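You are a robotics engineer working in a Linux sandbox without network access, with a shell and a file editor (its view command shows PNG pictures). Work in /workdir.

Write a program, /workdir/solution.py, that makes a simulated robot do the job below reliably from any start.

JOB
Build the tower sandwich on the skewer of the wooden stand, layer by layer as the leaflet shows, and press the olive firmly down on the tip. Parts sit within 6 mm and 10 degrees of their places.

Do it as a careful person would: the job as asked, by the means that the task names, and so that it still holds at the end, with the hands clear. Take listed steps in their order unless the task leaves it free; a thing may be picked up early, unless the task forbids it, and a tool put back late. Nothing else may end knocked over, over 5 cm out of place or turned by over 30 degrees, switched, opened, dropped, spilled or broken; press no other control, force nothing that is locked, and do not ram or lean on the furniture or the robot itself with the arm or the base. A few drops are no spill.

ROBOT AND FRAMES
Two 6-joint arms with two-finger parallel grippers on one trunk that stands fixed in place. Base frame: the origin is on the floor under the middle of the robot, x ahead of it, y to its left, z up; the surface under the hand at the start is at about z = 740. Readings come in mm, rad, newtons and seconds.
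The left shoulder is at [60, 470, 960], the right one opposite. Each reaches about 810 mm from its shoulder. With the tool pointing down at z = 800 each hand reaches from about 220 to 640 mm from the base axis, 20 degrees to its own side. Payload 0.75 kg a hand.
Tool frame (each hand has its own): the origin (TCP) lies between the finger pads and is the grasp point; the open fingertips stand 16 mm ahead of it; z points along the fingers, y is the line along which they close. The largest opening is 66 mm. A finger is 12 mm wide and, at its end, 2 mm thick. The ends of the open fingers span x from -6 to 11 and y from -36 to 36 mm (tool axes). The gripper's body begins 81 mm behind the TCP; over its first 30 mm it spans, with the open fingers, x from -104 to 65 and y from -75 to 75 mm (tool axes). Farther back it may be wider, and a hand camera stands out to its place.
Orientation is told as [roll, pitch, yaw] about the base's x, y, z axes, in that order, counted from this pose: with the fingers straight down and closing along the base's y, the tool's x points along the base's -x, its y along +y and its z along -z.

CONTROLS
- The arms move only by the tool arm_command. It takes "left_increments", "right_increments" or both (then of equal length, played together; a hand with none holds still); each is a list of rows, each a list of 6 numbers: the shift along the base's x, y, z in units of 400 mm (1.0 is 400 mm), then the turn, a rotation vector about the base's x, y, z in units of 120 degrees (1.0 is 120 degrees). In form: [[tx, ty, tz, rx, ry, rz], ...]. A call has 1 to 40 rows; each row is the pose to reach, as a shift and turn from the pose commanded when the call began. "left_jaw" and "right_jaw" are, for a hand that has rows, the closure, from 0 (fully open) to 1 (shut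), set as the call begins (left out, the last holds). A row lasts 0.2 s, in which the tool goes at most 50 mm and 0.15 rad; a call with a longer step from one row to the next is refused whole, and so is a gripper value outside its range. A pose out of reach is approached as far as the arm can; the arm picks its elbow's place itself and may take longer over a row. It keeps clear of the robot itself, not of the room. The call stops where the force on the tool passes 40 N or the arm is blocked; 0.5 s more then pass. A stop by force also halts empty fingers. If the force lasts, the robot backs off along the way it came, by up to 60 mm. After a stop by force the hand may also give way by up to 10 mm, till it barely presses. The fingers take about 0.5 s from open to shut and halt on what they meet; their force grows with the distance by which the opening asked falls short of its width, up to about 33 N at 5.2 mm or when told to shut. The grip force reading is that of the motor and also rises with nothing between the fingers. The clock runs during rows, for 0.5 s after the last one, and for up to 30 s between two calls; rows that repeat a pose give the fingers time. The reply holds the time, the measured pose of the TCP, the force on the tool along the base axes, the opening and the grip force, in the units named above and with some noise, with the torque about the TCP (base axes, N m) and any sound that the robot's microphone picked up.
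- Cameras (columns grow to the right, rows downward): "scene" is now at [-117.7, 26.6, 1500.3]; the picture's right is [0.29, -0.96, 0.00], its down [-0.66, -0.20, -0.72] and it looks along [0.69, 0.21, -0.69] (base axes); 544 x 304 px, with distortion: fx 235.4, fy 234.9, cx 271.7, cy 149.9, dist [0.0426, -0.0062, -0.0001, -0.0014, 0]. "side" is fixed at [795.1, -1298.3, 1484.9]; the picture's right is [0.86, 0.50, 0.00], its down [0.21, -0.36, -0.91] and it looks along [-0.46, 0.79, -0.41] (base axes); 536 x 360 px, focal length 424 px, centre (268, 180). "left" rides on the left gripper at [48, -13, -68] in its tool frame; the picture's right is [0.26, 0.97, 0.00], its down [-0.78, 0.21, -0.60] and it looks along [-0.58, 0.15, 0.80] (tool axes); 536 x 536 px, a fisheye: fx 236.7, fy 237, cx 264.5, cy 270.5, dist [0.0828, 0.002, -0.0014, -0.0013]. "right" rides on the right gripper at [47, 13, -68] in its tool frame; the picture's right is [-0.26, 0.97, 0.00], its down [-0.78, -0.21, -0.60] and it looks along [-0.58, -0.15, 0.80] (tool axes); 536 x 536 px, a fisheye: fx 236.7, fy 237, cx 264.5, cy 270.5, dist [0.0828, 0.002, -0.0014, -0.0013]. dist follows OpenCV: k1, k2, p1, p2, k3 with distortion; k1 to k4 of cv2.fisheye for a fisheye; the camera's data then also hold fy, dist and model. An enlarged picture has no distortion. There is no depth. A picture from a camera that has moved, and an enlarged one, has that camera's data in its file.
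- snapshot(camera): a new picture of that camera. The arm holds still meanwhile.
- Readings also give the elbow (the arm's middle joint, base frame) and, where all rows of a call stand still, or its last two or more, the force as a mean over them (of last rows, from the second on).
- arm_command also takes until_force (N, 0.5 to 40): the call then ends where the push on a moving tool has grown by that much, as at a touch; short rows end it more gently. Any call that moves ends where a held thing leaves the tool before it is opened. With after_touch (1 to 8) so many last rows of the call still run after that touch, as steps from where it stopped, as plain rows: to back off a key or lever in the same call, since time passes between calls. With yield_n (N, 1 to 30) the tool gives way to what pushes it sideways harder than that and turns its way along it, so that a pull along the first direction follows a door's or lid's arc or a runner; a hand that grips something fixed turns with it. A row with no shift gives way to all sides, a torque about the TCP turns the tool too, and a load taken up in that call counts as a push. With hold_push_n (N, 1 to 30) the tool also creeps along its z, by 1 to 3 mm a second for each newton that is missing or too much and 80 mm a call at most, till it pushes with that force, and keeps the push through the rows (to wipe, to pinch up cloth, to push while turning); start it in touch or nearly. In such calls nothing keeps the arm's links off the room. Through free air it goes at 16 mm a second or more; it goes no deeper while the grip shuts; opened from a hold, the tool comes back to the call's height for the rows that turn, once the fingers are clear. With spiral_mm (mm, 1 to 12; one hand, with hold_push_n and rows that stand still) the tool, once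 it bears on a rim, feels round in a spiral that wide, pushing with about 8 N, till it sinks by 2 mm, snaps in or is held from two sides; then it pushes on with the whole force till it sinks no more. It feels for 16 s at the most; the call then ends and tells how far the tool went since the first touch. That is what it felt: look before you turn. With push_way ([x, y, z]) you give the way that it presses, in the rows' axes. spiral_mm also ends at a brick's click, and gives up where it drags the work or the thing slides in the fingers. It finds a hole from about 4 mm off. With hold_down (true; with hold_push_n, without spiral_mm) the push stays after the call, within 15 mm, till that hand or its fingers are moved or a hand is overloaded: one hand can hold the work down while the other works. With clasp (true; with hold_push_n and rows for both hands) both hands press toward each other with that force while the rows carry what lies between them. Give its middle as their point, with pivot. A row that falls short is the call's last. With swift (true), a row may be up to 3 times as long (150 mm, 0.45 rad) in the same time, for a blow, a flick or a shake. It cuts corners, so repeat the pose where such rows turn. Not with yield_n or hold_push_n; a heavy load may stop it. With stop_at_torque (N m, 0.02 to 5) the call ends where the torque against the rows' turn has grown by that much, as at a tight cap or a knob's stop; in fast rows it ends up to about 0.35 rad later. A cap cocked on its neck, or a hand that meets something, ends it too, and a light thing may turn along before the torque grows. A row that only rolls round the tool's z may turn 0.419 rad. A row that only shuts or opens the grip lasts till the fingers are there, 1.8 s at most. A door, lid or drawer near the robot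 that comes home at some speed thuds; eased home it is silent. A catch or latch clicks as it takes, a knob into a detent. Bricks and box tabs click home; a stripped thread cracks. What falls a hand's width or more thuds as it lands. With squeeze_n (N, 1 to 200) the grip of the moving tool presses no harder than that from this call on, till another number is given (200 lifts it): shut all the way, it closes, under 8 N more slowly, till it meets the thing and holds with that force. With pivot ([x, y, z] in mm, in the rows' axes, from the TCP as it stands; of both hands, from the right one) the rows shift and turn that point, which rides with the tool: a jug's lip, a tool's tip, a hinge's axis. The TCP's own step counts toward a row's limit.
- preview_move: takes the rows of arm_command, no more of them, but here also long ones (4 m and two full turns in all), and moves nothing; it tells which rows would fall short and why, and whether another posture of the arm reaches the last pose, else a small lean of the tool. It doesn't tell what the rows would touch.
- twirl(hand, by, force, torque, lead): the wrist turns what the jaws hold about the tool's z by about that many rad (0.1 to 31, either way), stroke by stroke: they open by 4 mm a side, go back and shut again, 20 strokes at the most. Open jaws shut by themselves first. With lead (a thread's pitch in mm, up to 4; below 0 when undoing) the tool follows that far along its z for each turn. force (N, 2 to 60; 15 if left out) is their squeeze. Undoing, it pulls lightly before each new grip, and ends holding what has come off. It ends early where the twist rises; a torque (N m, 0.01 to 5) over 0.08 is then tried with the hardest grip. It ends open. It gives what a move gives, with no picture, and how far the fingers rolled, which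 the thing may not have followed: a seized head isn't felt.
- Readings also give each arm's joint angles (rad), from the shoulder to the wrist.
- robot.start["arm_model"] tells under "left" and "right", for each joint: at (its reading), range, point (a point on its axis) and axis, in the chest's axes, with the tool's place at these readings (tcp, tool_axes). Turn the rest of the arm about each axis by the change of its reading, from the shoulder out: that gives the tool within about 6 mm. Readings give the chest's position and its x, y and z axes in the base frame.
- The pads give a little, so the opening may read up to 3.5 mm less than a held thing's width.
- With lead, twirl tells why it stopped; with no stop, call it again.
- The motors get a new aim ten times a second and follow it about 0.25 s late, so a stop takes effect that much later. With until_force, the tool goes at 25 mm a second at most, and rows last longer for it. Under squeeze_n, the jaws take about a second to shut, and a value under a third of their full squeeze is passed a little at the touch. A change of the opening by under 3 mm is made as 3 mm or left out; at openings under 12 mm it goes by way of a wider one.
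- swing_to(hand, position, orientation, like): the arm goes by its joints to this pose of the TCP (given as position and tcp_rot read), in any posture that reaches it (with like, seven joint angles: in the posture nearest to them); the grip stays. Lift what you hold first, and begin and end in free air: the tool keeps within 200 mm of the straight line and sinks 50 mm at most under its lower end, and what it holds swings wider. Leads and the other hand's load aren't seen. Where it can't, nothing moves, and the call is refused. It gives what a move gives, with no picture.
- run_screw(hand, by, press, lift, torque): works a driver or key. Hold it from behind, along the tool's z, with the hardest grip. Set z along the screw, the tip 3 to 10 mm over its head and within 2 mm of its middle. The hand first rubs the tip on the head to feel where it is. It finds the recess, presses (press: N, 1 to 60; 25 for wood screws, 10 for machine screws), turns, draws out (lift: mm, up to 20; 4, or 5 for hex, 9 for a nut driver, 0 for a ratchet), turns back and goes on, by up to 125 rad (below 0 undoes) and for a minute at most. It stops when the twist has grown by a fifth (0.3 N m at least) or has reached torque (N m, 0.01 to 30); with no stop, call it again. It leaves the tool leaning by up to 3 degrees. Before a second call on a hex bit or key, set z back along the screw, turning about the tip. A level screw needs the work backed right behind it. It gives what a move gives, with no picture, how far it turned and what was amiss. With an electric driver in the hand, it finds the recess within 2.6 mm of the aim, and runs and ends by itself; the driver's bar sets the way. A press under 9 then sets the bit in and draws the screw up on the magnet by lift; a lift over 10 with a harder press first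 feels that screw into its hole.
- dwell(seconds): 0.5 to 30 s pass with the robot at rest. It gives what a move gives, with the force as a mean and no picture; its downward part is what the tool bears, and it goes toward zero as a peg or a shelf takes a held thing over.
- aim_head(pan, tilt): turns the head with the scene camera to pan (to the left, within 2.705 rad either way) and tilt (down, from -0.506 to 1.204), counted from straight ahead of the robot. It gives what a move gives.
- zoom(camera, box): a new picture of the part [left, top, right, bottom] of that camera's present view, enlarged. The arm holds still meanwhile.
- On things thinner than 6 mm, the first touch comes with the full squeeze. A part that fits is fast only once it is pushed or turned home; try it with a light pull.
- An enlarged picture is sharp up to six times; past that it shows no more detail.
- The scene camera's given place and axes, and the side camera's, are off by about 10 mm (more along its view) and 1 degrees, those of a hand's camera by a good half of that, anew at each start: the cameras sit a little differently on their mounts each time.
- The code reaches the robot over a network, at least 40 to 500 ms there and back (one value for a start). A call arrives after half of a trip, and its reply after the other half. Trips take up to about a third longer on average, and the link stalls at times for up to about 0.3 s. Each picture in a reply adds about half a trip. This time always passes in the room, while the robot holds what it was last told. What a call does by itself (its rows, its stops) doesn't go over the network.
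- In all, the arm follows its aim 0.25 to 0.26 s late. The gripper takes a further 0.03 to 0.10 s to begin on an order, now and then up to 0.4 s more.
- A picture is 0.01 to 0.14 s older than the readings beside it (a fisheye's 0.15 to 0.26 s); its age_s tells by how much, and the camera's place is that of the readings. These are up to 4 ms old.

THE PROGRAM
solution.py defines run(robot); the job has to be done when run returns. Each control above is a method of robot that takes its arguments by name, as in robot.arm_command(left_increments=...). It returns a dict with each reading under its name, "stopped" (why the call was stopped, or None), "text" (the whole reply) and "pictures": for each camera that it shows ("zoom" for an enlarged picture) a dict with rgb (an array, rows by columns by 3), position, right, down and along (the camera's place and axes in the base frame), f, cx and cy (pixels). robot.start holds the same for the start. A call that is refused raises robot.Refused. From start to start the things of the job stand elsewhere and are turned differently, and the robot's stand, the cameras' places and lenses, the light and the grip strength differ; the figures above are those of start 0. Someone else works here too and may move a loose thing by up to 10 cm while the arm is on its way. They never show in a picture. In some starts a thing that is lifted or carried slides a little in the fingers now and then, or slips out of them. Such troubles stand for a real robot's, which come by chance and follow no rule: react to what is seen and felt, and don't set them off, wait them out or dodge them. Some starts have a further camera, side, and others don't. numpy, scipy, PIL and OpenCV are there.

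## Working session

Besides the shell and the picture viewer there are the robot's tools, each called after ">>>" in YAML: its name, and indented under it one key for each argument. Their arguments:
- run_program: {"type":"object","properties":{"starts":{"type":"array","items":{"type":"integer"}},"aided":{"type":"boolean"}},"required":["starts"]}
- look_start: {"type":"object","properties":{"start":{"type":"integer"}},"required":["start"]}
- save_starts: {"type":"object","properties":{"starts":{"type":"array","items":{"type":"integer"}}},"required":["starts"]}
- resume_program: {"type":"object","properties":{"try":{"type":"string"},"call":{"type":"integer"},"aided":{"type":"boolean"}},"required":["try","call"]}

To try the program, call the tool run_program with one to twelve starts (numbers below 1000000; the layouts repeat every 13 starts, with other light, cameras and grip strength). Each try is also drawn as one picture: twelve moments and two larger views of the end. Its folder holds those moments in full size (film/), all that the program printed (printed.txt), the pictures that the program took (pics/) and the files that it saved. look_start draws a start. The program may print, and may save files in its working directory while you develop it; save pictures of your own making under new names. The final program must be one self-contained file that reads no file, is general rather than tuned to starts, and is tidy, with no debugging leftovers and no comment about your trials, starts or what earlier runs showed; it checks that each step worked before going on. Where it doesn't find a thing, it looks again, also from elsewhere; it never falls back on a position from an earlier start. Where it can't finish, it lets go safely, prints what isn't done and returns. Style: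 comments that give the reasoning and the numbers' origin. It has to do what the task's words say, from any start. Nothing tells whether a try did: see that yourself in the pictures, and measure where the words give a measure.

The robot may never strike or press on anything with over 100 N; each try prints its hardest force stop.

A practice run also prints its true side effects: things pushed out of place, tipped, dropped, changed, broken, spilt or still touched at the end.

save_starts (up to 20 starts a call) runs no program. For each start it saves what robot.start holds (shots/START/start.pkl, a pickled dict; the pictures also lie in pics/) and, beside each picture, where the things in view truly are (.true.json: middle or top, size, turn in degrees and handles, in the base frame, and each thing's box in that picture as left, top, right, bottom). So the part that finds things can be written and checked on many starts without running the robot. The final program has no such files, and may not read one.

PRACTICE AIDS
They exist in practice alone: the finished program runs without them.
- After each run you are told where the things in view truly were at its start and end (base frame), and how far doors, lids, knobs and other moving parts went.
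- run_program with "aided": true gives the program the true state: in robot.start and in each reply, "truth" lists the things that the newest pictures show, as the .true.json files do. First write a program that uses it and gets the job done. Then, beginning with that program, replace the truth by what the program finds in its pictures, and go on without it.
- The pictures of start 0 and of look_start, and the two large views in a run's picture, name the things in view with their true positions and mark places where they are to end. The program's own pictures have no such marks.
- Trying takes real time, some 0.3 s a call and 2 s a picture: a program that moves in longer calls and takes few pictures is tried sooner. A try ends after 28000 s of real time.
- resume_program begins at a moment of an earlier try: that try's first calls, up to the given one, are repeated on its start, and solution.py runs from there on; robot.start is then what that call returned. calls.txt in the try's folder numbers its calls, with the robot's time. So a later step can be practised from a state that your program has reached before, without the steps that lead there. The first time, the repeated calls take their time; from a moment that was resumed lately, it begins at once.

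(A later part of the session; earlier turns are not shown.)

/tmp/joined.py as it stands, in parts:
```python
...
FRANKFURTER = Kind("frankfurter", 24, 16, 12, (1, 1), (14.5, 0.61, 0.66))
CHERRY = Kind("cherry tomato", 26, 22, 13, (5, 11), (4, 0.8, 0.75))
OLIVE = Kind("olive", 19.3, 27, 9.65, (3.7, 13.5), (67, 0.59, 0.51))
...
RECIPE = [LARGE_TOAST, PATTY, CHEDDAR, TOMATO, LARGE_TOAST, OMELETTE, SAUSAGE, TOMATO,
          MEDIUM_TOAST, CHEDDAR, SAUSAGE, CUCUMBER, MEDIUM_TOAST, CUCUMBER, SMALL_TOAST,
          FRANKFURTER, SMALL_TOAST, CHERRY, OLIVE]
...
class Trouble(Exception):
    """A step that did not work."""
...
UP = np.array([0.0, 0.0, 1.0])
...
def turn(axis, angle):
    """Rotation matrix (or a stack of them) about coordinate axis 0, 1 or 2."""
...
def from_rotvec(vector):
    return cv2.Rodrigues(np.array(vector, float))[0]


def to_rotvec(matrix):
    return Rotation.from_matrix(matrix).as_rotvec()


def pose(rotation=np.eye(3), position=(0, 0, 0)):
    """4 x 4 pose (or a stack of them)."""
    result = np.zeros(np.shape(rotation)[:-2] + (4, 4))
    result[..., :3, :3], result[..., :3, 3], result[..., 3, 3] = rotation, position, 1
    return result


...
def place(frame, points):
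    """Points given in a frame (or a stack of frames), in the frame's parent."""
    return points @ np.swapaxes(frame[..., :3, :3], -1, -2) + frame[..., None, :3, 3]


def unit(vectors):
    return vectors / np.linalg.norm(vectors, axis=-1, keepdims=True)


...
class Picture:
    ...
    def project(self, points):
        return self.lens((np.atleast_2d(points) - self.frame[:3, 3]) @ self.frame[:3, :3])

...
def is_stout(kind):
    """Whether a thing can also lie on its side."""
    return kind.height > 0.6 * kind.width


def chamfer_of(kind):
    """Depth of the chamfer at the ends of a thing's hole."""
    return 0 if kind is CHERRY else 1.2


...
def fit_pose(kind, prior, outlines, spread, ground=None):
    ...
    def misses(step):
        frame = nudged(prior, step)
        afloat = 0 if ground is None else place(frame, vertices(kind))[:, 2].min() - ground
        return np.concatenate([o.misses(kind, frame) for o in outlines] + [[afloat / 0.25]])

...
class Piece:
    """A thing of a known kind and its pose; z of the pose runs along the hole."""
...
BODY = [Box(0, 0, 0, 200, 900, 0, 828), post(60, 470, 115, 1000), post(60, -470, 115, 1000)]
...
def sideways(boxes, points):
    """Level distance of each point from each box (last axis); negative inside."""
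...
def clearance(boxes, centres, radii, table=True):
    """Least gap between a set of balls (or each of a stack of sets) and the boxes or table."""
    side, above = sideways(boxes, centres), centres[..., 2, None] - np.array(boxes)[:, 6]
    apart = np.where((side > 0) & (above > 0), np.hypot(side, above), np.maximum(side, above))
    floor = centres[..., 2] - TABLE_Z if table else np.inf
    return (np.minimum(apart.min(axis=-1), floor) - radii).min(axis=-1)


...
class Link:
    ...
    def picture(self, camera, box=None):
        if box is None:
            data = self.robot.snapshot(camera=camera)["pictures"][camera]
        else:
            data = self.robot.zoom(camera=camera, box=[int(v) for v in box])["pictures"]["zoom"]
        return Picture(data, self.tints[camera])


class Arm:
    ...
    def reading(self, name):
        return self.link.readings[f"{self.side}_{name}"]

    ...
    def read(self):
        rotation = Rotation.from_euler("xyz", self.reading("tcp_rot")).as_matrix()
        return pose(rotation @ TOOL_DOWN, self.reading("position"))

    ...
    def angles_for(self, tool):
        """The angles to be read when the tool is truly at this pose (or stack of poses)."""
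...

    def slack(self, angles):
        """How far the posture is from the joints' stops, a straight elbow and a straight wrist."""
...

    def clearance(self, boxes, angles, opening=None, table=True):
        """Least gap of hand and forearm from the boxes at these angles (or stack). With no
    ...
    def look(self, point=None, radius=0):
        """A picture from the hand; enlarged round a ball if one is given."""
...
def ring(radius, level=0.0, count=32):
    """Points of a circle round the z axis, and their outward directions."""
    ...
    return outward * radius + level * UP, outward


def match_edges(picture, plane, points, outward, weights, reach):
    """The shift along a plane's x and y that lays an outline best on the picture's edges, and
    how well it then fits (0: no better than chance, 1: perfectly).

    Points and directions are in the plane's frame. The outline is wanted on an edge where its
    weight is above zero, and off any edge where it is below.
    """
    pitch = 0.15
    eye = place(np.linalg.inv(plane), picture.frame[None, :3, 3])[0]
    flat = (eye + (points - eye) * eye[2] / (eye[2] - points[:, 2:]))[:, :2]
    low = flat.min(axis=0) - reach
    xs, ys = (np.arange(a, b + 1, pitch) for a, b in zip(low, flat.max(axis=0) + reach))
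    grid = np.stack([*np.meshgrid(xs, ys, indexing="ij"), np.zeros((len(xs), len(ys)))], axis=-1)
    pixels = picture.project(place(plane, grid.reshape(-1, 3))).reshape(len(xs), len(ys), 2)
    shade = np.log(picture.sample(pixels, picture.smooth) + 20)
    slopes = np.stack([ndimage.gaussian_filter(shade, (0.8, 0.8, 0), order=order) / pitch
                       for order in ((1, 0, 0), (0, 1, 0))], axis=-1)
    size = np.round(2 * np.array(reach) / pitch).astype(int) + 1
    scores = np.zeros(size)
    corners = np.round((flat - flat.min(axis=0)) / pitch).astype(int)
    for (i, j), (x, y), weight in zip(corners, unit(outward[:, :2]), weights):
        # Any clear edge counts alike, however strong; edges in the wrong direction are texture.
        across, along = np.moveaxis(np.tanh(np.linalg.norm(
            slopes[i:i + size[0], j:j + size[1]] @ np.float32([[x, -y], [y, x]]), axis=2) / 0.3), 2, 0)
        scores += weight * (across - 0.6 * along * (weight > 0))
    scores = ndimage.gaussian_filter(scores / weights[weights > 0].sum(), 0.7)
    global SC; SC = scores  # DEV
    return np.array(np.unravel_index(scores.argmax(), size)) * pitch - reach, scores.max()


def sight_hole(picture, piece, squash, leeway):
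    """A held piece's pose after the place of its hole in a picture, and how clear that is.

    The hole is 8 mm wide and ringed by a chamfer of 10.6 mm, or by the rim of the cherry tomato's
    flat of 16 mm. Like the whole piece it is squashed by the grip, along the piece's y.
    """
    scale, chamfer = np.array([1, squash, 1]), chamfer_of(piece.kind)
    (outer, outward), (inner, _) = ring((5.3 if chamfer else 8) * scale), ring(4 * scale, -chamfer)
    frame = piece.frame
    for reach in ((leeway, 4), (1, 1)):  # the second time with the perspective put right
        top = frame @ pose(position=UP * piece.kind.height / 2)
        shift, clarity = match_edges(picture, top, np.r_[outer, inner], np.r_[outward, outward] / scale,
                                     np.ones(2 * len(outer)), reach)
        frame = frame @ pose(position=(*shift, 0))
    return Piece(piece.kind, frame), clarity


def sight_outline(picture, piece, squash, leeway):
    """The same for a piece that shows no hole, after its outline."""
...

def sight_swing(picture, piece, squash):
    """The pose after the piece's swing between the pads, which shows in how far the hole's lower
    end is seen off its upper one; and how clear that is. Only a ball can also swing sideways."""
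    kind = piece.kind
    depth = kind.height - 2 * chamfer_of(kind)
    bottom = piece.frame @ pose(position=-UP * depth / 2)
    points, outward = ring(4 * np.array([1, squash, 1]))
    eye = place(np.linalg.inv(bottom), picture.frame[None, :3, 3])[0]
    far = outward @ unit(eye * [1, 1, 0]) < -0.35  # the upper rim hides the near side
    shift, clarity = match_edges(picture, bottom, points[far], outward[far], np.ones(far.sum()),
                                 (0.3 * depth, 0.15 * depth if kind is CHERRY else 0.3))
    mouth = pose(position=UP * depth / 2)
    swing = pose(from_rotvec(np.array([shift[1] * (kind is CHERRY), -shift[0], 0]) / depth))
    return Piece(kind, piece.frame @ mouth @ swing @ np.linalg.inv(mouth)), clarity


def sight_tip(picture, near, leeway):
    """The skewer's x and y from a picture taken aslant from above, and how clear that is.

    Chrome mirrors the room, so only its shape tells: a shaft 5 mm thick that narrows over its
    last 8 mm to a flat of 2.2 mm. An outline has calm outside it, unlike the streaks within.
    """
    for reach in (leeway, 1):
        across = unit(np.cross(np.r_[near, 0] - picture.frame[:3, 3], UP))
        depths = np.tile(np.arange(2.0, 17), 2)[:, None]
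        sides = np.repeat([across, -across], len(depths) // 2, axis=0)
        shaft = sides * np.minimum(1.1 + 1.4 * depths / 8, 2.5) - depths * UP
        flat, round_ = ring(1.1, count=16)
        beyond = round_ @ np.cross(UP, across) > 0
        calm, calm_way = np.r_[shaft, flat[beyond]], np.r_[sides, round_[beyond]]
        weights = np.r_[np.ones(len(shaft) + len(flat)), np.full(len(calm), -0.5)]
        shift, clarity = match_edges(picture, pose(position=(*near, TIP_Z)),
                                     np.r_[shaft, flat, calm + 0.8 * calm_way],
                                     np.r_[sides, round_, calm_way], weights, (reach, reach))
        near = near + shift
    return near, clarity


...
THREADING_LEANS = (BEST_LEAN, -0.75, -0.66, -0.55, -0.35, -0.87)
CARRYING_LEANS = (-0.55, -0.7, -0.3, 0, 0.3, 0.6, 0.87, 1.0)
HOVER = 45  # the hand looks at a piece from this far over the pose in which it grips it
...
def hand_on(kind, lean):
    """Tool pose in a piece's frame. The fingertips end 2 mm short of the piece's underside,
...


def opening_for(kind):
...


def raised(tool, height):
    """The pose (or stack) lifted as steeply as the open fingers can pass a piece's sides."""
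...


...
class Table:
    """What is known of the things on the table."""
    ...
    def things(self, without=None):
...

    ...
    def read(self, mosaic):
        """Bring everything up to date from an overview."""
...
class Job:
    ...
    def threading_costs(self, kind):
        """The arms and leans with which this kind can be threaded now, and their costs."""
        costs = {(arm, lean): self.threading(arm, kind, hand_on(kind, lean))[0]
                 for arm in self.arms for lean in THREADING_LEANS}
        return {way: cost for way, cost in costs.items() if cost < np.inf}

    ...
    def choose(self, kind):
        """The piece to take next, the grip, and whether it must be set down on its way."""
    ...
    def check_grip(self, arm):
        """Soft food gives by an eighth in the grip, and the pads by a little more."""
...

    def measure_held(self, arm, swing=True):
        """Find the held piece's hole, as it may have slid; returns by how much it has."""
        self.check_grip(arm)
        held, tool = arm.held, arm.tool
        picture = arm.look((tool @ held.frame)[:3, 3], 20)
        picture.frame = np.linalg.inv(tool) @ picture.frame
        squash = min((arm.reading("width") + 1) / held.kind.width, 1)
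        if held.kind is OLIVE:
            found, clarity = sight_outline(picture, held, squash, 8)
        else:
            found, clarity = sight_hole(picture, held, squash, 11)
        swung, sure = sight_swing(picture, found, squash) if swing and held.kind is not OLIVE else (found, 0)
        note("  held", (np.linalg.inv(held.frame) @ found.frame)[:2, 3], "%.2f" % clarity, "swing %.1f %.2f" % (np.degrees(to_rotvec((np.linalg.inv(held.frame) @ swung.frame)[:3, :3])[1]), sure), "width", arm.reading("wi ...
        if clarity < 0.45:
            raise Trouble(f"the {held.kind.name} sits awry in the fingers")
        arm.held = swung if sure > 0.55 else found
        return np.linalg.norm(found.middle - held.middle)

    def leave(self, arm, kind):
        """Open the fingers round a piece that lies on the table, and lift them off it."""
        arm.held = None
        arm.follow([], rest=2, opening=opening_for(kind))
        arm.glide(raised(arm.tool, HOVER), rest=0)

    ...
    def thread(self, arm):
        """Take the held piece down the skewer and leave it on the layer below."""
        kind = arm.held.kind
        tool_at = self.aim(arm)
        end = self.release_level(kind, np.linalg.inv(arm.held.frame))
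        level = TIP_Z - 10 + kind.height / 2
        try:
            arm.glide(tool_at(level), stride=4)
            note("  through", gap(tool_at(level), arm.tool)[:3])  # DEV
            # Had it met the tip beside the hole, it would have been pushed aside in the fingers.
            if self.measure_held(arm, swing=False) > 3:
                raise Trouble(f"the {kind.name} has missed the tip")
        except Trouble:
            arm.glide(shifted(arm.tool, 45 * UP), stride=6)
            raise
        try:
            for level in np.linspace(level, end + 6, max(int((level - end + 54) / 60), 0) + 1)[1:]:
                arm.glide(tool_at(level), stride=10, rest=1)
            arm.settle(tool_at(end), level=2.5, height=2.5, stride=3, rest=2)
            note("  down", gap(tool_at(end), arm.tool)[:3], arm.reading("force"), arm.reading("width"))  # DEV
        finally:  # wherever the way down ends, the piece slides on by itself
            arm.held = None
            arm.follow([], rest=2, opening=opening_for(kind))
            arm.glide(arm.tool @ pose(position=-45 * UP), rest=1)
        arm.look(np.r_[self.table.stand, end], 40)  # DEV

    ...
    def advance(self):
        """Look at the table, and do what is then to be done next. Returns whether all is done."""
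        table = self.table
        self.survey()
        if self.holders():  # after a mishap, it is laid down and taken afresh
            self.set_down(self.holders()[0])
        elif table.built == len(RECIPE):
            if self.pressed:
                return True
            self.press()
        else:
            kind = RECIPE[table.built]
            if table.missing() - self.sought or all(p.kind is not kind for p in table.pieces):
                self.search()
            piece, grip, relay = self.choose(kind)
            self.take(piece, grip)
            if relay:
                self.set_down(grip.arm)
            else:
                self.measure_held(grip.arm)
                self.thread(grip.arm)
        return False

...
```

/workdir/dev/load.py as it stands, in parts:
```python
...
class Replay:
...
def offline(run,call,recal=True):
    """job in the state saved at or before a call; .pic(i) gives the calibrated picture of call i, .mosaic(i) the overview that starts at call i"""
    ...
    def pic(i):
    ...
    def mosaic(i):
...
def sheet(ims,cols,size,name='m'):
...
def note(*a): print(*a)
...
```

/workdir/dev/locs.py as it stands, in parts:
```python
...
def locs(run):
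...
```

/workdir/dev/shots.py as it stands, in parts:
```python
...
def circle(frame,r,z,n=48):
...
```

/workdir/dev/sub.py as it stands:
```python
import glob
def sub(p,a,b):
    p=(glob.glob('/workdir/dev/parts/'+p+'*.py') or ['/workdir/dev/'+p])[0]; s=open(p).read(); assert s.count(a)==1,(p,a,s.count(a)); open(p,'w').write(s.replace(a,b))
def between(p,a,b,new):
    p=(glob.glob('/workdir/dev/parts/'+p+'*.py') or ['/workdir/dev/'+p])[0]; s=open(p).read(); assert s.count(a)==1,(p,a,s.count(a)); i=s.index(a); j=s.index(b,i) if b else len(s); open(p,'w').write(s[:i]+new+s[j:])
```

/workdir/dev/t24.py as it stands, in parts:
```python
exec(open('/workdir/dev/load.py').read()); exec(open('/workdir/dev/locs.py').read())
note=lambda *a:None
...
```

```bash
cd /workdir && for r in 017_start130 017_start135 017_start140; do echo == $r; grep -h "Trouble\|LAYER" runs/$r/log.txt | grep -v "lies where" | cut -c1-150; done
```

```text
== 017_start130
  70 LAYER 1 large toast at (669, 438, 757) tilt 0.35 left lean -0.75 cost 0.6 heading -153 
 103 LAYER 2 chicken patty at (638, 195, 758) tilt 0.00 left lean -0.75 cost 0.2 heading 125 
 136 LAYER 3 cheddar at (344, -78, 756) tilt 0.00 left lean -0.66 cost 3.6 heading 60 
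 172 LAYER 4 tomato at (636, -291, 757) tilt 0.00 right lean -0.7 cost 6.0 heading 161 RELAY
 193 LAYER 4 tomato at (394, -26, 757) tilt 0.00 left lean -0.75 cost 0.2 heading 166 
 226 LAYER 5 large toast at (622, 311, 758) tilt 0.00 left lean -0.7 cost 1.4 heading 88 
 260 LAYER 6 omelette at (496, 242, 758) tilt 0.00 left lean -0.75 cost 0.3 heading 100 
 291 LAYER 7 sausage at (449, -297, 757) tilt 0.00 right lean -0.7 cost 6.0 heading -77 RELAY
 312 LAYER 7 sausage at (394, -24, 757) tilt 0.00 left lean -0.75 cost 0.2 heading 160 
 345 LAYER 8 tomato at (676, -194, 751) tilt 0.27 right lean -0.7 cost 7.7 heading -173 RELAY
 369 LAYER 8 tomato at (392, -27, 757) tilt 0.00 left lean -0.75 cost 0.2 heading 91 
 400 LAYER 9 medium toast at (362, 288, 758) tilt 0.00 left lean -0.75 cost 0.3 heading 33 
 431 LAYER 10 cheddar at (621, -117, 756) tilt 0.00 right lean -0.7 cost 6.3 heading -175 RELAY
 453 LAYER 10 cheddar at (394, -26, 756) tilt 0.00 left lean -0.75 cost 0.3 heading 90 
 484 LAYER 11 sausage at (507, -191, 757) tilt 0.00 right lean -0.7 cost 6.0 heading 148 RELAY
 505 LAYER 11 sausage at (394, -23, 757) tilt 0.00 left lean -0.75 cost 0.2 heading 167 
 536 LAYER 12 cucumber at (383, -165, 756) tilt 0.00 left lean -0.75 cost 1.5 heading 106 
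 568 LAYER 13 medium toast at (517, 478, 758) tilt 0.00 left lean -0.7 cost 0.1 heading 148 
 596 LAYER 14 cucumber at (385, -231, 756) tilt 0.00 right lean -0.7 cost 6.0 heading 172 RELAY
 617 LAYER 14 cucumber at (394, -25, 756) tilt 0.00 left lean -0.7 cost 0.0 heading 162 
 648 LAYER 15 small toast at (588, 518, 758) tilt 0.00 left lean -0.7 cost 0.1 heading -129 
 682 LAYER 16 frankfurter at (456, 314, 760) tilt 0.00 left lean -0.7 cost 0.0 heading 44 
 714 LAYER 17 small toast at (359, 208, 758) tilt 0.00 left lean -0.7 cost 0.1 heading 28 
 742 LAYER 18 cherry tomato at (398, 57, 763) tilt 0.00 left lean -0.7 cost 0.0 heading -174 
 759 <run_path>.Trouble: the cherry tomato has missed the tip < advance:1815 thread:1738
 783 LAYER 18 cherry tomato at (398, 96, 763) tilt 0.00 left lean -0.7 cost 0.0 heading -171 
== 017_start135
  70 LAYER 1 large toast at (485, 569, 758) tilt 0.00 left lean -0.75 cost 0.3 heading 120 
 100 LAYER 2 chicken patty at (703, 404, 747) tilt 0.00 left lean -0.75 cost 0.9 heading 131 
 102 <run_path>.Trouble: the chicken patty can't be gripped as planned < advance:1810 take:1629
 110 LAYER 2 chicken patty at (704, 404, 751) tilt 0.24 left lean -0.3 cost 8.2 heading 161 RELAY
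 114 <run_path>.Trouble: the chicken patty can't be gripped as planned < advance:1810 take:1629
 122 LAYER 2 chicken patty at (706, 404, 753) tilt 0.30 left lean -0.87 cost 1.0 heading 156 
 124 <run_path>.Trouble: the chicken patty can't be gripped as planned < advance:1810 take:1629
 132 LAYER 2 chicken patty at (704, 404, 746) tilt 0.00 left lean -0.75 cost 0.9 heading 130 
 134 <run_path>.Trouble: the chicken patty can't be gripped as planned < advance:1810 take:1629
 142 LAYER 2 chicken patty at (705, 404, 752) tilt 0.24 left lean -0.55 cost 7.8 heading 137 RELAY
 164 LAYER 2 chicken patty at (374, 249, 758) tilt 0.00 left lean -0.75 cost 0.2 heading -158 
 196 LAYER 3 cheddar at (419, -51, 756) tilt 0.00 left lean -0.7 cost 1.4 heading 158 
 207 <run_path>.Trouble: the cheddar sits awry in the fingers < advance:1815 thread:1730 aim:1708
 229 LAYER 3 cheddar at (351, 223, 756) tilt 0.00 left lean -0.75 cost 0.5 heading -140 
 262 LAYER 4 tomato at (495, -120, 756) tilt 0.00 right lean -0.7 cost 6.0 heading 165 RELAY
 282 LAYER 4 tomato at (375, -1, 756) tilt 0.00 left lean -0.75 cost 0.2 heading 158 
 290 <run_path>.Trouble: the tomato sits awry in the fingers < advance:1815 thread:1730 aim:1708
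 312 LAYER 4 tomato at (377, 249, 756) tilt 0.00 left lean -0.75 cost 0.2 heading -156 
 344 LAYER 5 large toast at (701, 515, 746) tilt 0.00 left lean -0.66 cost 5.1 heading -156 
 354 <run_path>.Trouble: the large toast sits awry in the fingers < advance:1815 thread:1730 aim:1708
 378 LAYER 5 large toast at (374, 3, 758) tilt 0.00 left lean -0.75 cost 0.3 heading 162 
 410 LAYER 6 omelette at (479, 291, 758) tilt 0.00 left lean -0.75 cost 0.3 heading -172 
 442 LAYER 7 sausage at (387, -257, 757) tilt 0.00 right lean -0.87 cost 1.2 heading 155 
 473 LAYER 8 tomato at (599, -111, 756) tilt 0.00 right lean -0.7 cost 6.1 heading -172 RELAY
 494 LAYER 8 tomato at (376, -1, 756) tilt 0.00 left lean -0.75 cost 0.2 heading 164 
 505 <run_path>.Trouble: the tomato isn't in the fingers as it should be < advance:1810 take:1644 check_grip:1656
 514 LAYER 8 tomato at (376, -3, 756) tilt 0.00 left lean -0.75 cost 0.2 heading 163 
 525 <run_path>.Trouble: the tomato sits awry in the fingers < advance:1815 thread:1730 aim:1708
 547 LAYER 8 tomato at (378, 249, 757) tilt 0.00 left lean -0.75 cost 0.2 heading -172 
 580 LAYER 9 medium toast at (429, 469, 758) tilt 0.00 left lean -0.75 cost 0.3 heading 74 
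 611 LAYER 10 cheddar at (695, -204, 744) tilt 0.00 right lean -0.7 cost 7.3 heading -168 RELAY
 633 LAYER 10 cheddar at (403, 1, 756) tilt 0.00 left lean -0.75 cost 1.0 heading -160 
 665 LAYER 11 sausage at (455, -254, 757) tilt 0.00 right lean -0.87 cost 1.2 heading -61 
 695 LAYER 12 cucumber at (312, -139, 761) tilt 0.27 left lean -0.75 cost 0.9 heading 103 
 697 <run_path>.Trouble: the cucumber can't be gripped as planned < advance:1810 take:1629
 705 LAYER 12 cucumber at (316, -229, 756) tilt 0.00 right lean -0.87 cost 1.2 heading -42 
 735 LAYER 13 medium toast at (388, 389, 758) tilt 0.00 left lean -0.7 cost 0.1 heading 38 
 763 LAYER 14 cucumber at (313, -142, 760) tilt 0.19 right lean -0.87 cost 1.5 heading -116 
 799 LAYER 15 small toast at (314, 409, 758) tilt 0.00 left lean -0.7 cost 0.1 heading 37 
== 017_start140
  70 LAYER 1 large toast at (539, 576, 758) tilt 0.00 left lean -0.75 cost 0.5 heading 160 
 104 LAYER 2 chicken patty at (548, 318, 758) tilt 0.00 left lean -0.75 cost 0.2 heading 126 
 137 LAYER 3 cheddar at (445, -222, 756) tilt 0.00 right lean -0.7 cost 6.0 heading -95 RELAY
 161 LAYER 3 cheddar at (356, 102, 756) tilt 0.00 left lean -0.75 cost 0.5 heading -141 
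 193 LAYER 4 tomato at (542, -108, 756) tilt 0.00 right lean -0.7 cost 6.0 heading 180 RELAY
 214 LAYER 4 tomato at (357, 102, 756) tilt 0.00 left lean -0.75 cost 0.2 heading -140 
 245 LAYER 5 large toast at (584, 439, 758) tilt 0.00 left lean -0.75 cost 0.5 heading -108 
 275 LAYER 6 omelette at (427, 331, 758) tilt 0.00 left lean -0.75 cost 0.6 heading 176 
 308 LAYER 7 sausage at (470, -57, 757) tilt 0.00 left lean -0.75 cost 0.4 heading 151 
 341 LAYER 8 tomato at (635, -86, 751) tilt 0.30 right lean 0.87 cost 14.0 heading 15 RELAY
 360 LAYER 8 tomato at (355, 101, 757) tilt 0.00 left lean -0.75 cost 0.2 heading -141 
 390 LAYER 9 medium toast at (306, 585, 758) tilt 0.00 left lean -0.75 cost 0.5 heading 59 
 419 LAYER 10 cheddar at (591, 19, 756) tilt 0.00 left lean -0.75 cost 7.7 heading 173 
 450 LAYER 11 sausage at (639, -168, 751) tilt 0.33 right lean -0.7 cost 6.8 heading -169 RELAY
 471 LAYER 11 sausage at (356, 101, 757) tilt 0.00 left lean -0.75 cost 0.2 heading -140 
 501 LAYER 12 cucumber at (443, -114, 756) tilt 0.00 left lean -0.75 cost 0.8 heading 113 
 534 LAYER 13 medium toast at (452, 576, 758) tilt 0.00 left lean -0.7 cost 0.3 heading 80 
 563 LAYER 14 cucumber at (324, -198, 762) tilt 0.36 right lean -0.7 cost 6.0 heading 88 RELAY
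 585 LAYER 14 cucumber at (355, 100, 756) tilt 0.00 left lean -0.7 cost 0.0 heading -140 
 614 LAYER 15 small toast at (402, 459, 758) tilt 0.00 left lean -0.7 cost 0.3 heading 65 
```

```bash
cd /workdir && cat >> dev/locs.py <<'EOF'
def helds(run):
    """(call, picture in the tool frame, nominal held piece, squash, log line)"""
    kinds={k.name:k for k in RECIPE}; last=None; job=offline(run,70)
    for l in open(f'/workdir/runs/{run}/log.txt'):
        m=re.match(r' *(\d+) LAYER \d+ (.*) at \(.*\) tilt \S+ (\w+) lean (\S+)',l)
        if m: last=(kinds[m[2]],job.arms[m[3]=='right'],float(m[4]))
        m=re.match(r' *(\d+)   held',l)
        if m:
            c=int(m[1]); kind,arm,lean=last; P=job.pic(c); P.frame=np.linalg.inv(arm.tool)@P.frame
            yield c,P,Piece(kind,np.linalg.inv(hand_on(kind,lean))),min((arm.reading('width')+1)/kind.width,1),l.strip()
EOF
cat > dev/t25.py <<'EOF'
exec(open('/workdir/dev/load.py').read()); exec(open('/workdir/dev/locs.py').read())
ims=[]
for run in sys.argv[1:]:
    for c,P,held,sq,l in helds(run):
        if held.kind is OLIVE: continue
        f,cl=sight_hole(P,held,sq,11); s,su=sight_swing(P,f,sq); a=np.degrees(to_rotvec((np.linalg.inv(held.frame)@s.frame)[:3,:3]))
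        if np.abs(a).max()>3.5 or cl<0.53:
            im=P.rgb.copy(); k=held.kind; d=k.height/2-chamfer_of(k)
            for r,z in ((4,d),(4,-d)): 
                for q in P.project(place(s.frame,ring(r*np.array([1,sq,1]),z)[0])): cv2.circle(im,tuple(q.round().astype(int)),1,(0,255,0) if z>0 else (0,0,255),-1)
            m=P.project(f.middle)[0].astype(int); h=int(14*P.focal[0]/90); im=np.pad(im,((h,h),(h,h),(0,0)))[m[1]:m[1]+2*h,m[0]:m[0]+2*h]; im=cv2.resize(im,(200,200),interpolation=cv2.INTER_AREA)
            cv2.putText(im,'%s %d cl%.2f'%(run[-3:],c,cl),(2,12),0,0.45,(0,0,255)); cv2.putText(im,'%.0f %.0f su%.2f'%(a[1],a[0],su),(2,195),0,0.5,(0,0,255)); ims.append(im)
print(len(ims)); sheet(ims[:48],8,180)
EOF
python3 dev/t25.py 017_start130 017_start135 017_start140 016_start3
```

```text
23
```

View /workdir/dev/out/m.png

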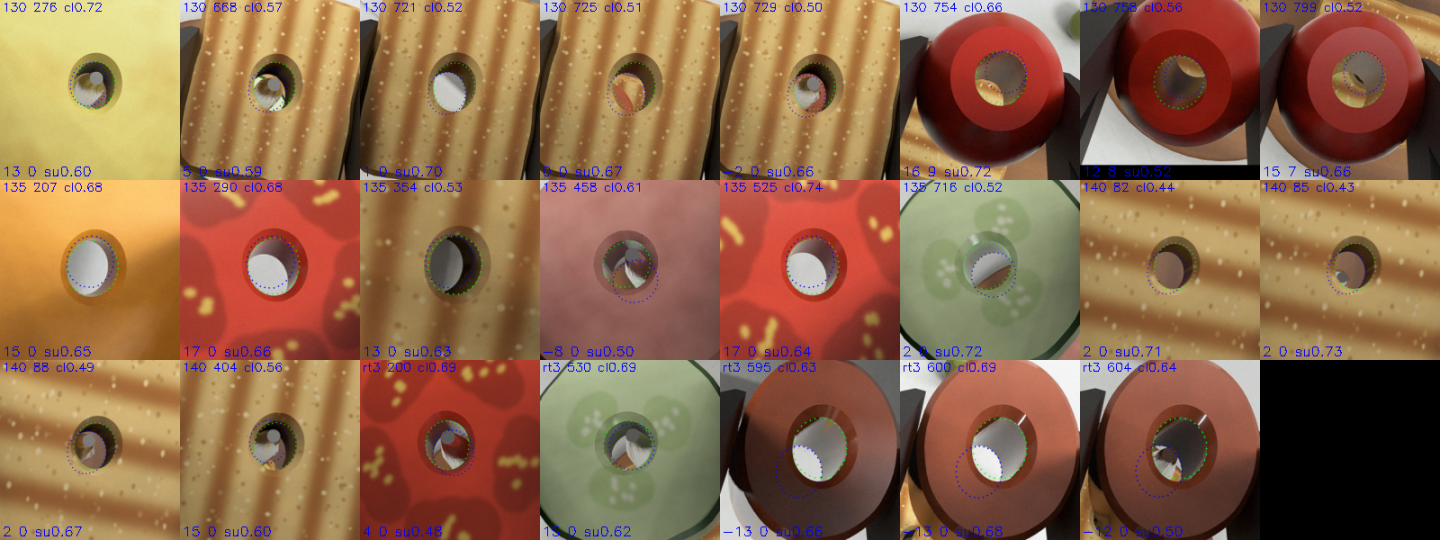

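```bash
cd /workdir && cat > dev/t26.py <<'EOF'
exec(open('/workdir/dev/load.py').read()); exec(open('/workdir/dev/locs.py').read())
import collections
R=collections.defaultdict(list)
for run in sys.argv[1:]:
    for c,P,held,sq,l in helds(run):
        kind=held.kind
        if kind is OLIVE: continue
        ref,_=sight_hole(P,held,sq,11); ref=(np.linalg.inv(held.frame)@ref.frame)[:2,3]
        scale, chamfer = np.array([1, sq, 1]), chamfer_of(kind)
        (outer, outward), (inner, _) = ring((5.3 if chamfer else 8) * scale), ring(4 * scale, -chamfer)
        top = held.frame @ pose(position=UP * kind.height / 2)
        for wo in (1,0.5,0.25):
            sh,cl=match_edges(P, top, np.r_[outer, inner], np.r_[outward, outward] / scale, np.r_[np.full(32,wo),np.ones(32)], (11,4))
            i,j=np.unravel_index(SC.argmax(),SC.shape); I,J=np.indices(SC.shape); far=np.hypot(I-i,J-j)*0.15>1.0
            R[kind.name,wo].append((cl,SC[far].max(),np.linalg.norm(sh-ref)))
for k in sorted(R):
    a=np.array(R[k]); print('%-14s %.2f n%3d clarity min %.2f med %.2f | margin min %.2f med %.2f | off max %.1f'%(*k,len(a),a[:,0].min(),np.median(a[:,0]),(a[:,0]-a[:,1]).min(),np.median(a[:,0]-a[:,1]),a[:,2].max()))
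EOF
python3 dev/t26.py 017_start130 017_start135 017_start140 016_start3
```

```text
cheddar        0.25 n 26 clarity min 0.57 med 0.70 | margin min 0.08 med 0.22 | off max 0.1
cheddar        0.50 n 26 clarity min 0.59 med 0.72 | margin min 0.12 med 0.26 | off max 0.1
cheddar        1.00 n 26 clarity min 0.61 med 0.73 | margin min 0.19 med 0.32 | off max 0.1
cherry tomato  0.25 n 12 clarity min 0.55 med 0.63 | margin min 0.11 med 0.26 | off max 0.1
cherry tomato  0.50 n 12 clarity min 0.54 med 0.64 | margin min 0.11 med 0.29 | off max 0.1
cherry tomato  1.00 n 12 clarity min 0.52 med 0.65 | margin min 0.10 med 0.29 | off max 0.1
chicken patty  0.25 n 12 clarity min 0.65 med 0.70 | margin min 0.25 med 0.29 | off max 0.1
chicken patty  0.50 n 12 clarity min 0.66 med 0.71 | margin min 0.28 med 0.33 | off max 0.1
chicken patty  1.00 n 12 clarity min 0.68 med 0.72 | margin min 0.32 med 0.37 | off max 0.1
cucumber       0.25 n 24 clarity min 0.54 med 0.60 | margin min 0.04 med 0.18 | off max 0.3
cucumber       0.50 n 24 clarity min 0.53 med 0.60 | margin min 0.08 med 0.22 | off max 0.1
cucumber       1.00 n 24 clarity min 0.52 med 0.59 | margin min 0.14 med 0.26 | off max 0.1
frankfurter    0.25 n  7 clarity min 0.59 med 0.61 | margin min 0.09 med 0.21 | off max 0.1
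frankfurter    0.50 n  7 clarity min 0.60 med 0.62 | margin min 0.14 med 0.24 | off max 0.1
frankfurter    1.00 n  7 clarity min 0.63 med 0.65 | margin min 0.22 med 0.28 | off max 0.1
large toast    0.25 n 27 clarity min 0.55 med 0.65 | margin min 0.10 med 0.21 | off max 0.4
large toast    0.50 n 27 clarity min 0.49 med 0.63 | margin min 0.13 med 0.23 | off max 0.4
large toast    1.00 n 27 clarity min 0.42 med 0.61 | margin min 0.08 med 0.26 | off max 0.3
medium toast   0.25 n 24 clarity min 0.56 med 0.61 | margin min 0.14 med 0.23 | off max 0.3
medium toast   0.50 n 24 clarity min 0.55 med 0.60 | margin min 0.15 med 0.23 | off max 0.2
medium toast   1.00 n 24 clarity min 0.55 med 0.59 | margin min 0.16 med 0.22 | off max 0.2
omelette       0.25 n 12 clarity min 0.61 med 0.72 | margin min 0.21 med 0.34 | off max 0.1
omelette       0.50 n 12 clarity min 0.62 med 0.72 | margin min 0.25 med 0.37 | off max 0.1
omelette       1.00 n 12 clarity min 0.63 med 0.72 | margin min 0.29 med 0.38 | off max 0.1
sausage        0.25 n 24 clarity min 0.55 med 0.67 | margin min 0.10 med 0.25 | off max 0.1
sausage        0.50 n 24 clarity min 0.57 med 0.68 | margin min 0.17 med 0.28 | off max 0.1
sausage        1.00 n 24 clarity min 0.58 med 0.70 | margin min 0.25 med 0.33 | off max 0.1
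small toast    0.25 n 18 clarity min 0.54 med 0.59 | margin min 0.11 med 0.18 | off max 0.4
small toast    0.50 n 18 clarity min 0.52 med 0.58 | margin min 0.09 med 0.18 | off max 0.4
small toast    1.00 n 18 clarity min 0.50 med 0.57 | margin min 0.08 med 0.18 | off max 0.3
tomato         0.25 n 26 clarity min 0.65 med 0.70 | margin min 0.13 med 0.23 | off max 0.1
tomato         0.50 n 26 clarity min 0.66 med 0.71 | margin min 0.17 med 0.27 | off max 0.1
tomato         1.00 n 26 clarity min 0.67 med 0.72 | margin min 0.21 med 0.32 | off max 0.1
```

```bash
cd /workdir && cat > /tmp/ed.py <<'EOF'
exec(open('/workdir/dev/sub.py').read())
sub('p6','def match_edges(picture, plane, points, outward, weights, reach):','def match_edges(picture, plane, points, outward, weights, reach, window=None):')
sub('p6','''    weight is above zero, and off any edge where it is below.
''','''    weight is above zero, and off any edge where it is below. A window gives the half axes of an
    ellipse outside of which no edge counts.
''')
sub('p6','''    size = np.round(2 * np.array(reach) / pitch).astype(int) + 1
''','''    if window is not None:
        slopes[np.linalg.norm(grid[..., :2] / window, axis=2) > 1] = 0
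    size = np.round(2 * np.array(reach) / pitch).astype(int) + 1
''')
sub('p6','''                                     np.ones(2 * len(outer)), reach)''','''                                     np.repeat([0.7, 1], len(outer)), reach)''')
between('p6','def sight_swing(','def sight_tip(','''def sight_swing(picture, piece, squash):
    """The pose after the piece's swing between the pads, and how clear that is. It shows in where
    the hole's lower end is seen, against a plain ground, within its upper one."""
    depth = piece.kind.height - 2 * chamfer_of(piece.kind)
    mouth = piece.frame @ pose(position=UP * depth / 2)
    points, outward = ring(4 * np.array([1, squash, 1]), -depth)
    eye = place(np.linalg.inv(mouth), picture.frame[None, :3, 3])[0]
    far = outward @ unit(eye * [1, 1, 0]) < -0.5  # the upper rim hides the rest
    shift, clarity = match_edges(picture, mouth, points[far], outward[far], np.ones(far.sum()),
                                 (0.3 * depth, 0.15 * depth), window=(3.5, 3.5 * squash))
    # Only a ball can also swing sideways.
    swing = np.array([shift[1] * (piece.kind is CHERRY), -shift[0], 0]) * (1 / depth + 1 / eye[2])
    return Piece(piece.kind, mouth @ pose(from_rotvec(swing)) @ pose(position=-UP * depth / 2)), clarity


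''')
EOF
python3 /tmp/ed.py && cat > dev/t25.py <<'EOF'
exec(open('/workdir/dev/load.py').read()); exec(open('/workdir/dev/locs.py').read())
ims=[]; R=[]
for run in sys.argv[1:]:
    prev=0
    for c,P,held,sq,l in helds(run):
        first=c-prev>12; prev=c
        if held.kind is OLIVE or not first: continue
        f,cl=sight_hole(P,held,sq,11); s,su=sight_swing(P,f,sq); a=np.degrees(to_rotvec((np.linalg.inv(held.frame)@s.frame)[:3,:3])); R.append((a[1],su))
        if np.abs(a).max()>3.5 or su<0.55 or is_stout(held.kind):
            im=P.rgb.copy(); k=held.kind; d=k.height/2-chamfer_of(k)
            for r,z in ((4,d),(4,-d)): 
                for q in P.project(place(s.frame,ring(r*np.array([1,sq,1]),z)[0])): cv2.circle(im,tuple(q.round().astype(int)),1,(0,255,0) if z>0 else (0,0,255),-1)
            m=P.project(f.middle)[0].astype(int); h=int(10*P.focal[0]/90); im=np.pad(im,((h,h),(h,h),(0,0)))[m[1]:m[1]+2*h,m[0]:m[0]+2*h]; im=cv2.resize(im,(200,200),interpolation=cv2.INTER_AREA)
            cv2.putText(im,'%s %d cl%.2f'%(run[-3:],c,cl),(2,12),0,0.45,(0,0,255)); cv2.putText(im,'%.0f %.0f su%.2f'%(a[1],a[0],su),(2,195),0,0.5,(0,0,255)); ims.append(im)
print(len(ims),np.array(R).T); sheet(ims[:48],8,180)
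EOF
python3 dev/t25.py 017_start130 017_start135 017_start140 016_start3
```

```text
14 [[  2.17   0.18   1.67   0.28   1.18   0.22  -0.98   1.67   1.18   1.67   0.24   1.67   1.18   0.28   0.2    0.87   2.16   0.49   0.49   1.21   0.18   7.32   0.28  -8.17   0.28   8.23  -2.82   2.44   0.25  -6.76   1.69
    1.21   1.69   1.47   1.68   1.21   1.68   1.21   0.2    0.18   0.28  -1.11   0.2    0.22   0.24   0.28   1.18  -1.11  -0.97   0.28   1.18   0.28   0.2    0.2   -0.74   1.69   0.28   1.21   1.33  -0.98   0.28   1.21
    0.28   0.25   0.28   1.21   0.28   0.2  -12.56   0.2    1.04   0.52   1.04  15.53   0.52   1.03]
 [  0.6    0.77   0.78   0.73   0.69   0.78   0.77   0.79   0.68   0.76   0.77   0.8    0.68   0.78   0.67   0.82   0.69   0.7    0.71   0.65   0.81   0.53   0.81   0.74   0.81   0.54   0.64   0.77   0.8    0.71   0.79
    0.73   0.79   0.81   0.75   0.74   0.86   0.68   0.73   0.79   0.78   0.77   0.71   0.79   0.8    0.75   0.76   0.77   0.8    0.8    0.67   0.82   0.72   0.66   0.77   0.79   0.77   0.77   0.79   0.8    0.65   0.69
    0.79   0.81   0.82   0.7    0.78   0.69   0.59   0.71   0.64   0.63   0.62   0.65   0.63   0.67]]
```

View /workdir/dev/out/m.png

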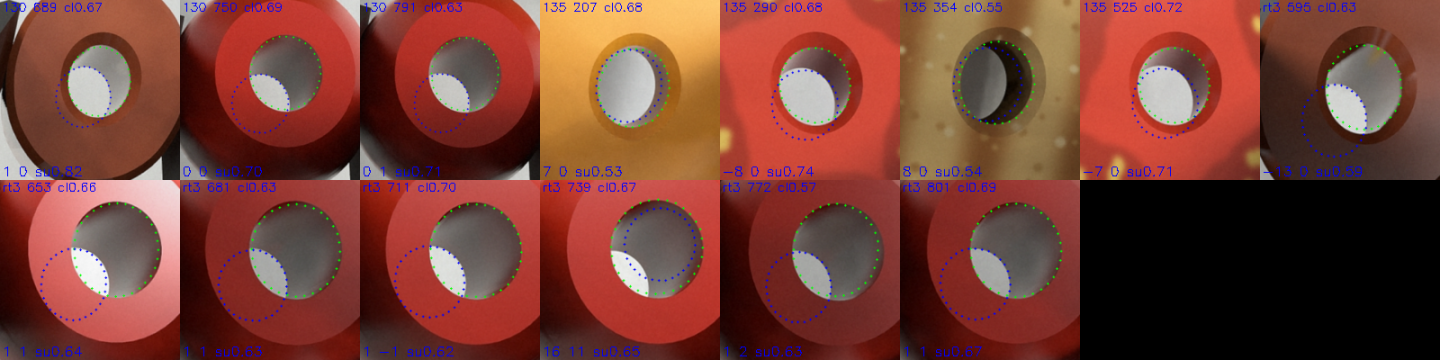

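```bash
cd /workdir && cat > /tmp/ed.py <<'EOF'
exec(open('/workdir/dev/sub.py').read())
between('p6','''    global SC; SC = scores  # DEV''','''def sight_hole(''','''    global SC; SC = scores  # DEV
    shifts = np.moveaxis(np.indices(size), 0, 2) * pitch - reach
    # Of fits that are about equally good, the smaller shift is the likelier.
    best = np.unravel_index(np.argmax(scores - 0.07 * np.sum((shifts / reach) ** 2, axis=2)), size)
    return shifts[best], scores[best]


''')
sub('p7','''CARRYING_LEANS =''','''FLAT_LEANS = (-1.0, -1.17)  # for the stout pieces at the top, which may be lying on their sides
CARRYING_LEANS =''')
sub('p9','''for arm in self.arms for lean in THREADING_LEANS}''','''for arm in self.arms for lean in THREADING_LEANS + FLAT_LEANS * is_stout(kind)}''')
sub('p3','[[afloat / 0.25]]','[[afloat / 0.1]]')
between('p9','''    def measure_held(''','''    def leave(''','''    def measure_held(self, arm, swing=False):
        """Find the held piece's hole, as it may have slid; returns by how much it has."""
        self.check_grip(arm)
        held, tool = arm.held, arm.tool
        picture = arm.look((tool @ held.frame)[:3, 3], 20)
        picture.frame = np.linalg.inv(tool) @ picture.frame
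        squash = min((arm.reading("width") + 1) / held.kind.width, 1)
        if held.kind is OLIVE:
            found, clarity = sight_outline(picture, held, squash, 8)
        else:
            found, clarity = sight_hole(picture, held, squash, 11)
        swung, sure = sight_swing(picture, found, squash) if swing and held.kind is not OLIVE else (found, 0)
        note("  held", (np.linalg.inv(held.frame) @ found.frame)[:2, 3], "%.2f" % clarity, "swing %.1f %.2f" % (np.degrees(to_rotvec((np.linalg.inv(held.frame) @ swung.frame)[:3, :3])[1]), sure), "width", arm.reading("width"), arm.reading("gripper_force"))  # DEV
        if clarity < 0.38:
            raise Trouble(f"the {held.kind.name} sits awry in the fingers")
        arm.held = swung if sure > 0.56 else found
        return np.linalg.norm(found.middle - held.middle)

''')
sub('p9','if self.measure_held(arm, swing=False) > 3:','if self.measure_held(arm) > 3:')
sub('p9','''                self.measure_held(grip.arm)
''','''                self.measure_held(grip.arm, swing=True)
''')
EOF
python3 /tmp/ed.py && python3 dev/t25.py 016_start3 && cat > dev/t21.py <<'EOF'
exec(open('/workdir/dev/load.py').read())
for run,built,kind in (('017_start130',18,OLIVE),('017_start135',15,FRANKFURTER),('017_start140',15,FRANKFURTER),('017_start135',18,OLIVE),('017_start140',18,OLIVE),('016_start3',15,FRANKFURTER)):
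    job=offline(run,70); first=[i+1 for i,l in enumerate(job.rp.log) if l[0]=='snapshot' and l[1]['camera']=='scene'][0]
    T=job.table=Table(); T.read(job.mosaic(first)); T.built=built; T.pieces=[p for p in T.pieces if p.kind in RECIPE[built:]]
    print(' threading',{(a.side,l):round(float(c),1) for (a,l),c in job.threading_costs(kind).items()})
    t=time.time(); job.choose(kind); print('%.1f s'%(time.time()-t))
EOF
python3 dev/t21.py | grep -v "grown\|table"
```

```text
7 [[  0.2   -0.74   1.69   0.28   1.21   1.33  -0.98   0.28   0.2    0.28   0.25   0.28   1.21   0.28   0.2  -12.56   0.2    1.04   0.52   1.04   1.04   0.52   1.03]
 [  0.66   0.77   0.79   0.77   0.77   0.79   0.8    0.65   0.69   0.79   0.81   0.82   0.7    0.78   0.69   0.59   0.71   0.64   0.63   0.62   0.55   0.63   0.67]]
 threading {('left', -0.7): 0.0, ('left', -0.75): 0.0, ('left', -0.66): 0.0, ('left', -0.55): 0.0, ('left', -0.35): 0.2, ('left', -0.87): 0.0, ('left', -1.0): 0.0, ('left', -1.17): 0.0, ('right', -1.0): 0.6, ('right', -1.17): 0.0}Traceback (most recent call last):
  File "/workdir/dev/t21.py", line 6, in <module>
    t=time.time(); job.choose(kind); print('%.1f s'%(time.time()-t))
                   ~~~~~~~~~~^^^^^^
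  File "/tmp/joined.py", line 1645, in choose
    raise Trouble(f"no {kind.name} lies where it can be gripped")
Trouble: no olive lies where it can be gripped
```

```bash
cd /workdir && cat > dev/t27.py <<'EOF'
exec(open('/workdir/dev/load.py').read())
run,built,kind='017_start130',18,OLIVE
job=offline(run,70); first=[i+1 for i,l in enumerate(job.rp.log) if l[0]=='snapshot' and l[1]['camera']=='scene'][0]
T=job.table=Table(); T.read(job.mosaic(first)); T.built=built; T.pieces=[p for p in T.pieces if p.kind in RECIPE[built:]]
piece=T.pieces[0]; print(piece,piece.axis,T.stand,np.array(T.leaflet[0]))
for arm in job.arms:
  for lean in (-0.87,-0.7,-0.55,-0.3,0,0.3,0.6,0.87,1.0):
    H=np.radians(np.arange(0,360,7.5)); tools=piece.frame@pose(turn(2,H))@hand_on(kind,lean)
    paths=np.stack([raised(tools,h) for h in (0,12,27,HOVER)],axis=1); A=arm.angles_for(paths); sl=arm.slack(A).min(1); ok=sl>0
    if not ok.any(): print(arm.side,lean,'none'); continue
    op=opening_for(kind)
    print(arm.side,lean,np.degrees(H[ok]).round(),'\n   slack',sl[ok],'\n   leaf',arm.clearance(T.leaflet,A[ok],op,table=False).min(1).round(),'\n   tower',arm.clearance(T.things(piece)[5:],A[ok],op,table=False).min(1).round(),'ground',arm.clearance([T.board]+BODY,A[ok],op).min().round(1))
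EOF
python3 dev/t27.py | grep -v "grown\|table"
```

```text
olive at (617, 28, 765) [-0. -0.  1.] [509.86 104.83] [830.66  95.51  -0.13 110.   220.     0.   800.  ]
left -0.87 [120. 128. 135. 150. 158. 165. 172.] 
   slack [0.05 0.09 0.03 0.   0.1  0.07 0.02] 
   leaf [71. 75. 76. 79. 81. 83. 85.] 
   tower [-20. -20. -35. -52. -35. -20. -20.] ground -0.4
left -0.7 [128. 135. 158. 165.] 
   slack [0.04 0.06 0.05 0.01] 
   leaf [75. 76. 81. 83.] 
   tower [-24. -40. -41. -24.] ground 6.2
left -0.55 none
left -0.3 none
left 0 none
left 0.3 none
left 0.6 none
left 0.87 [300. 308. 315. 330. 338. 345. 352.] 
   slack [0.05 0.09 0.05 0.02 0.1  0.06 0.01] 
   leaf [70. 74. 76. 79. 81. 83. 85.] 
   tower [-11. -20. -35. -46. -36. -20. -11.] ground 6.2
left 1.0 [292. 300. 308. 338. 345. 352.] 
   slack [0.   0.06 0.1  0.06 0.08 0.02] 
   leaf [59. 72. 75. 81. 83. 85.] 
   tower [-25. -21. -19. -36. -19. -21.] ground 6.3
right -0.87 none
right -0.7 none
right -0.55 none
right -0.3 none
right 0 none
right 0.3 none
right 0.6 none
right 0.87 none
right 1.0 none
```

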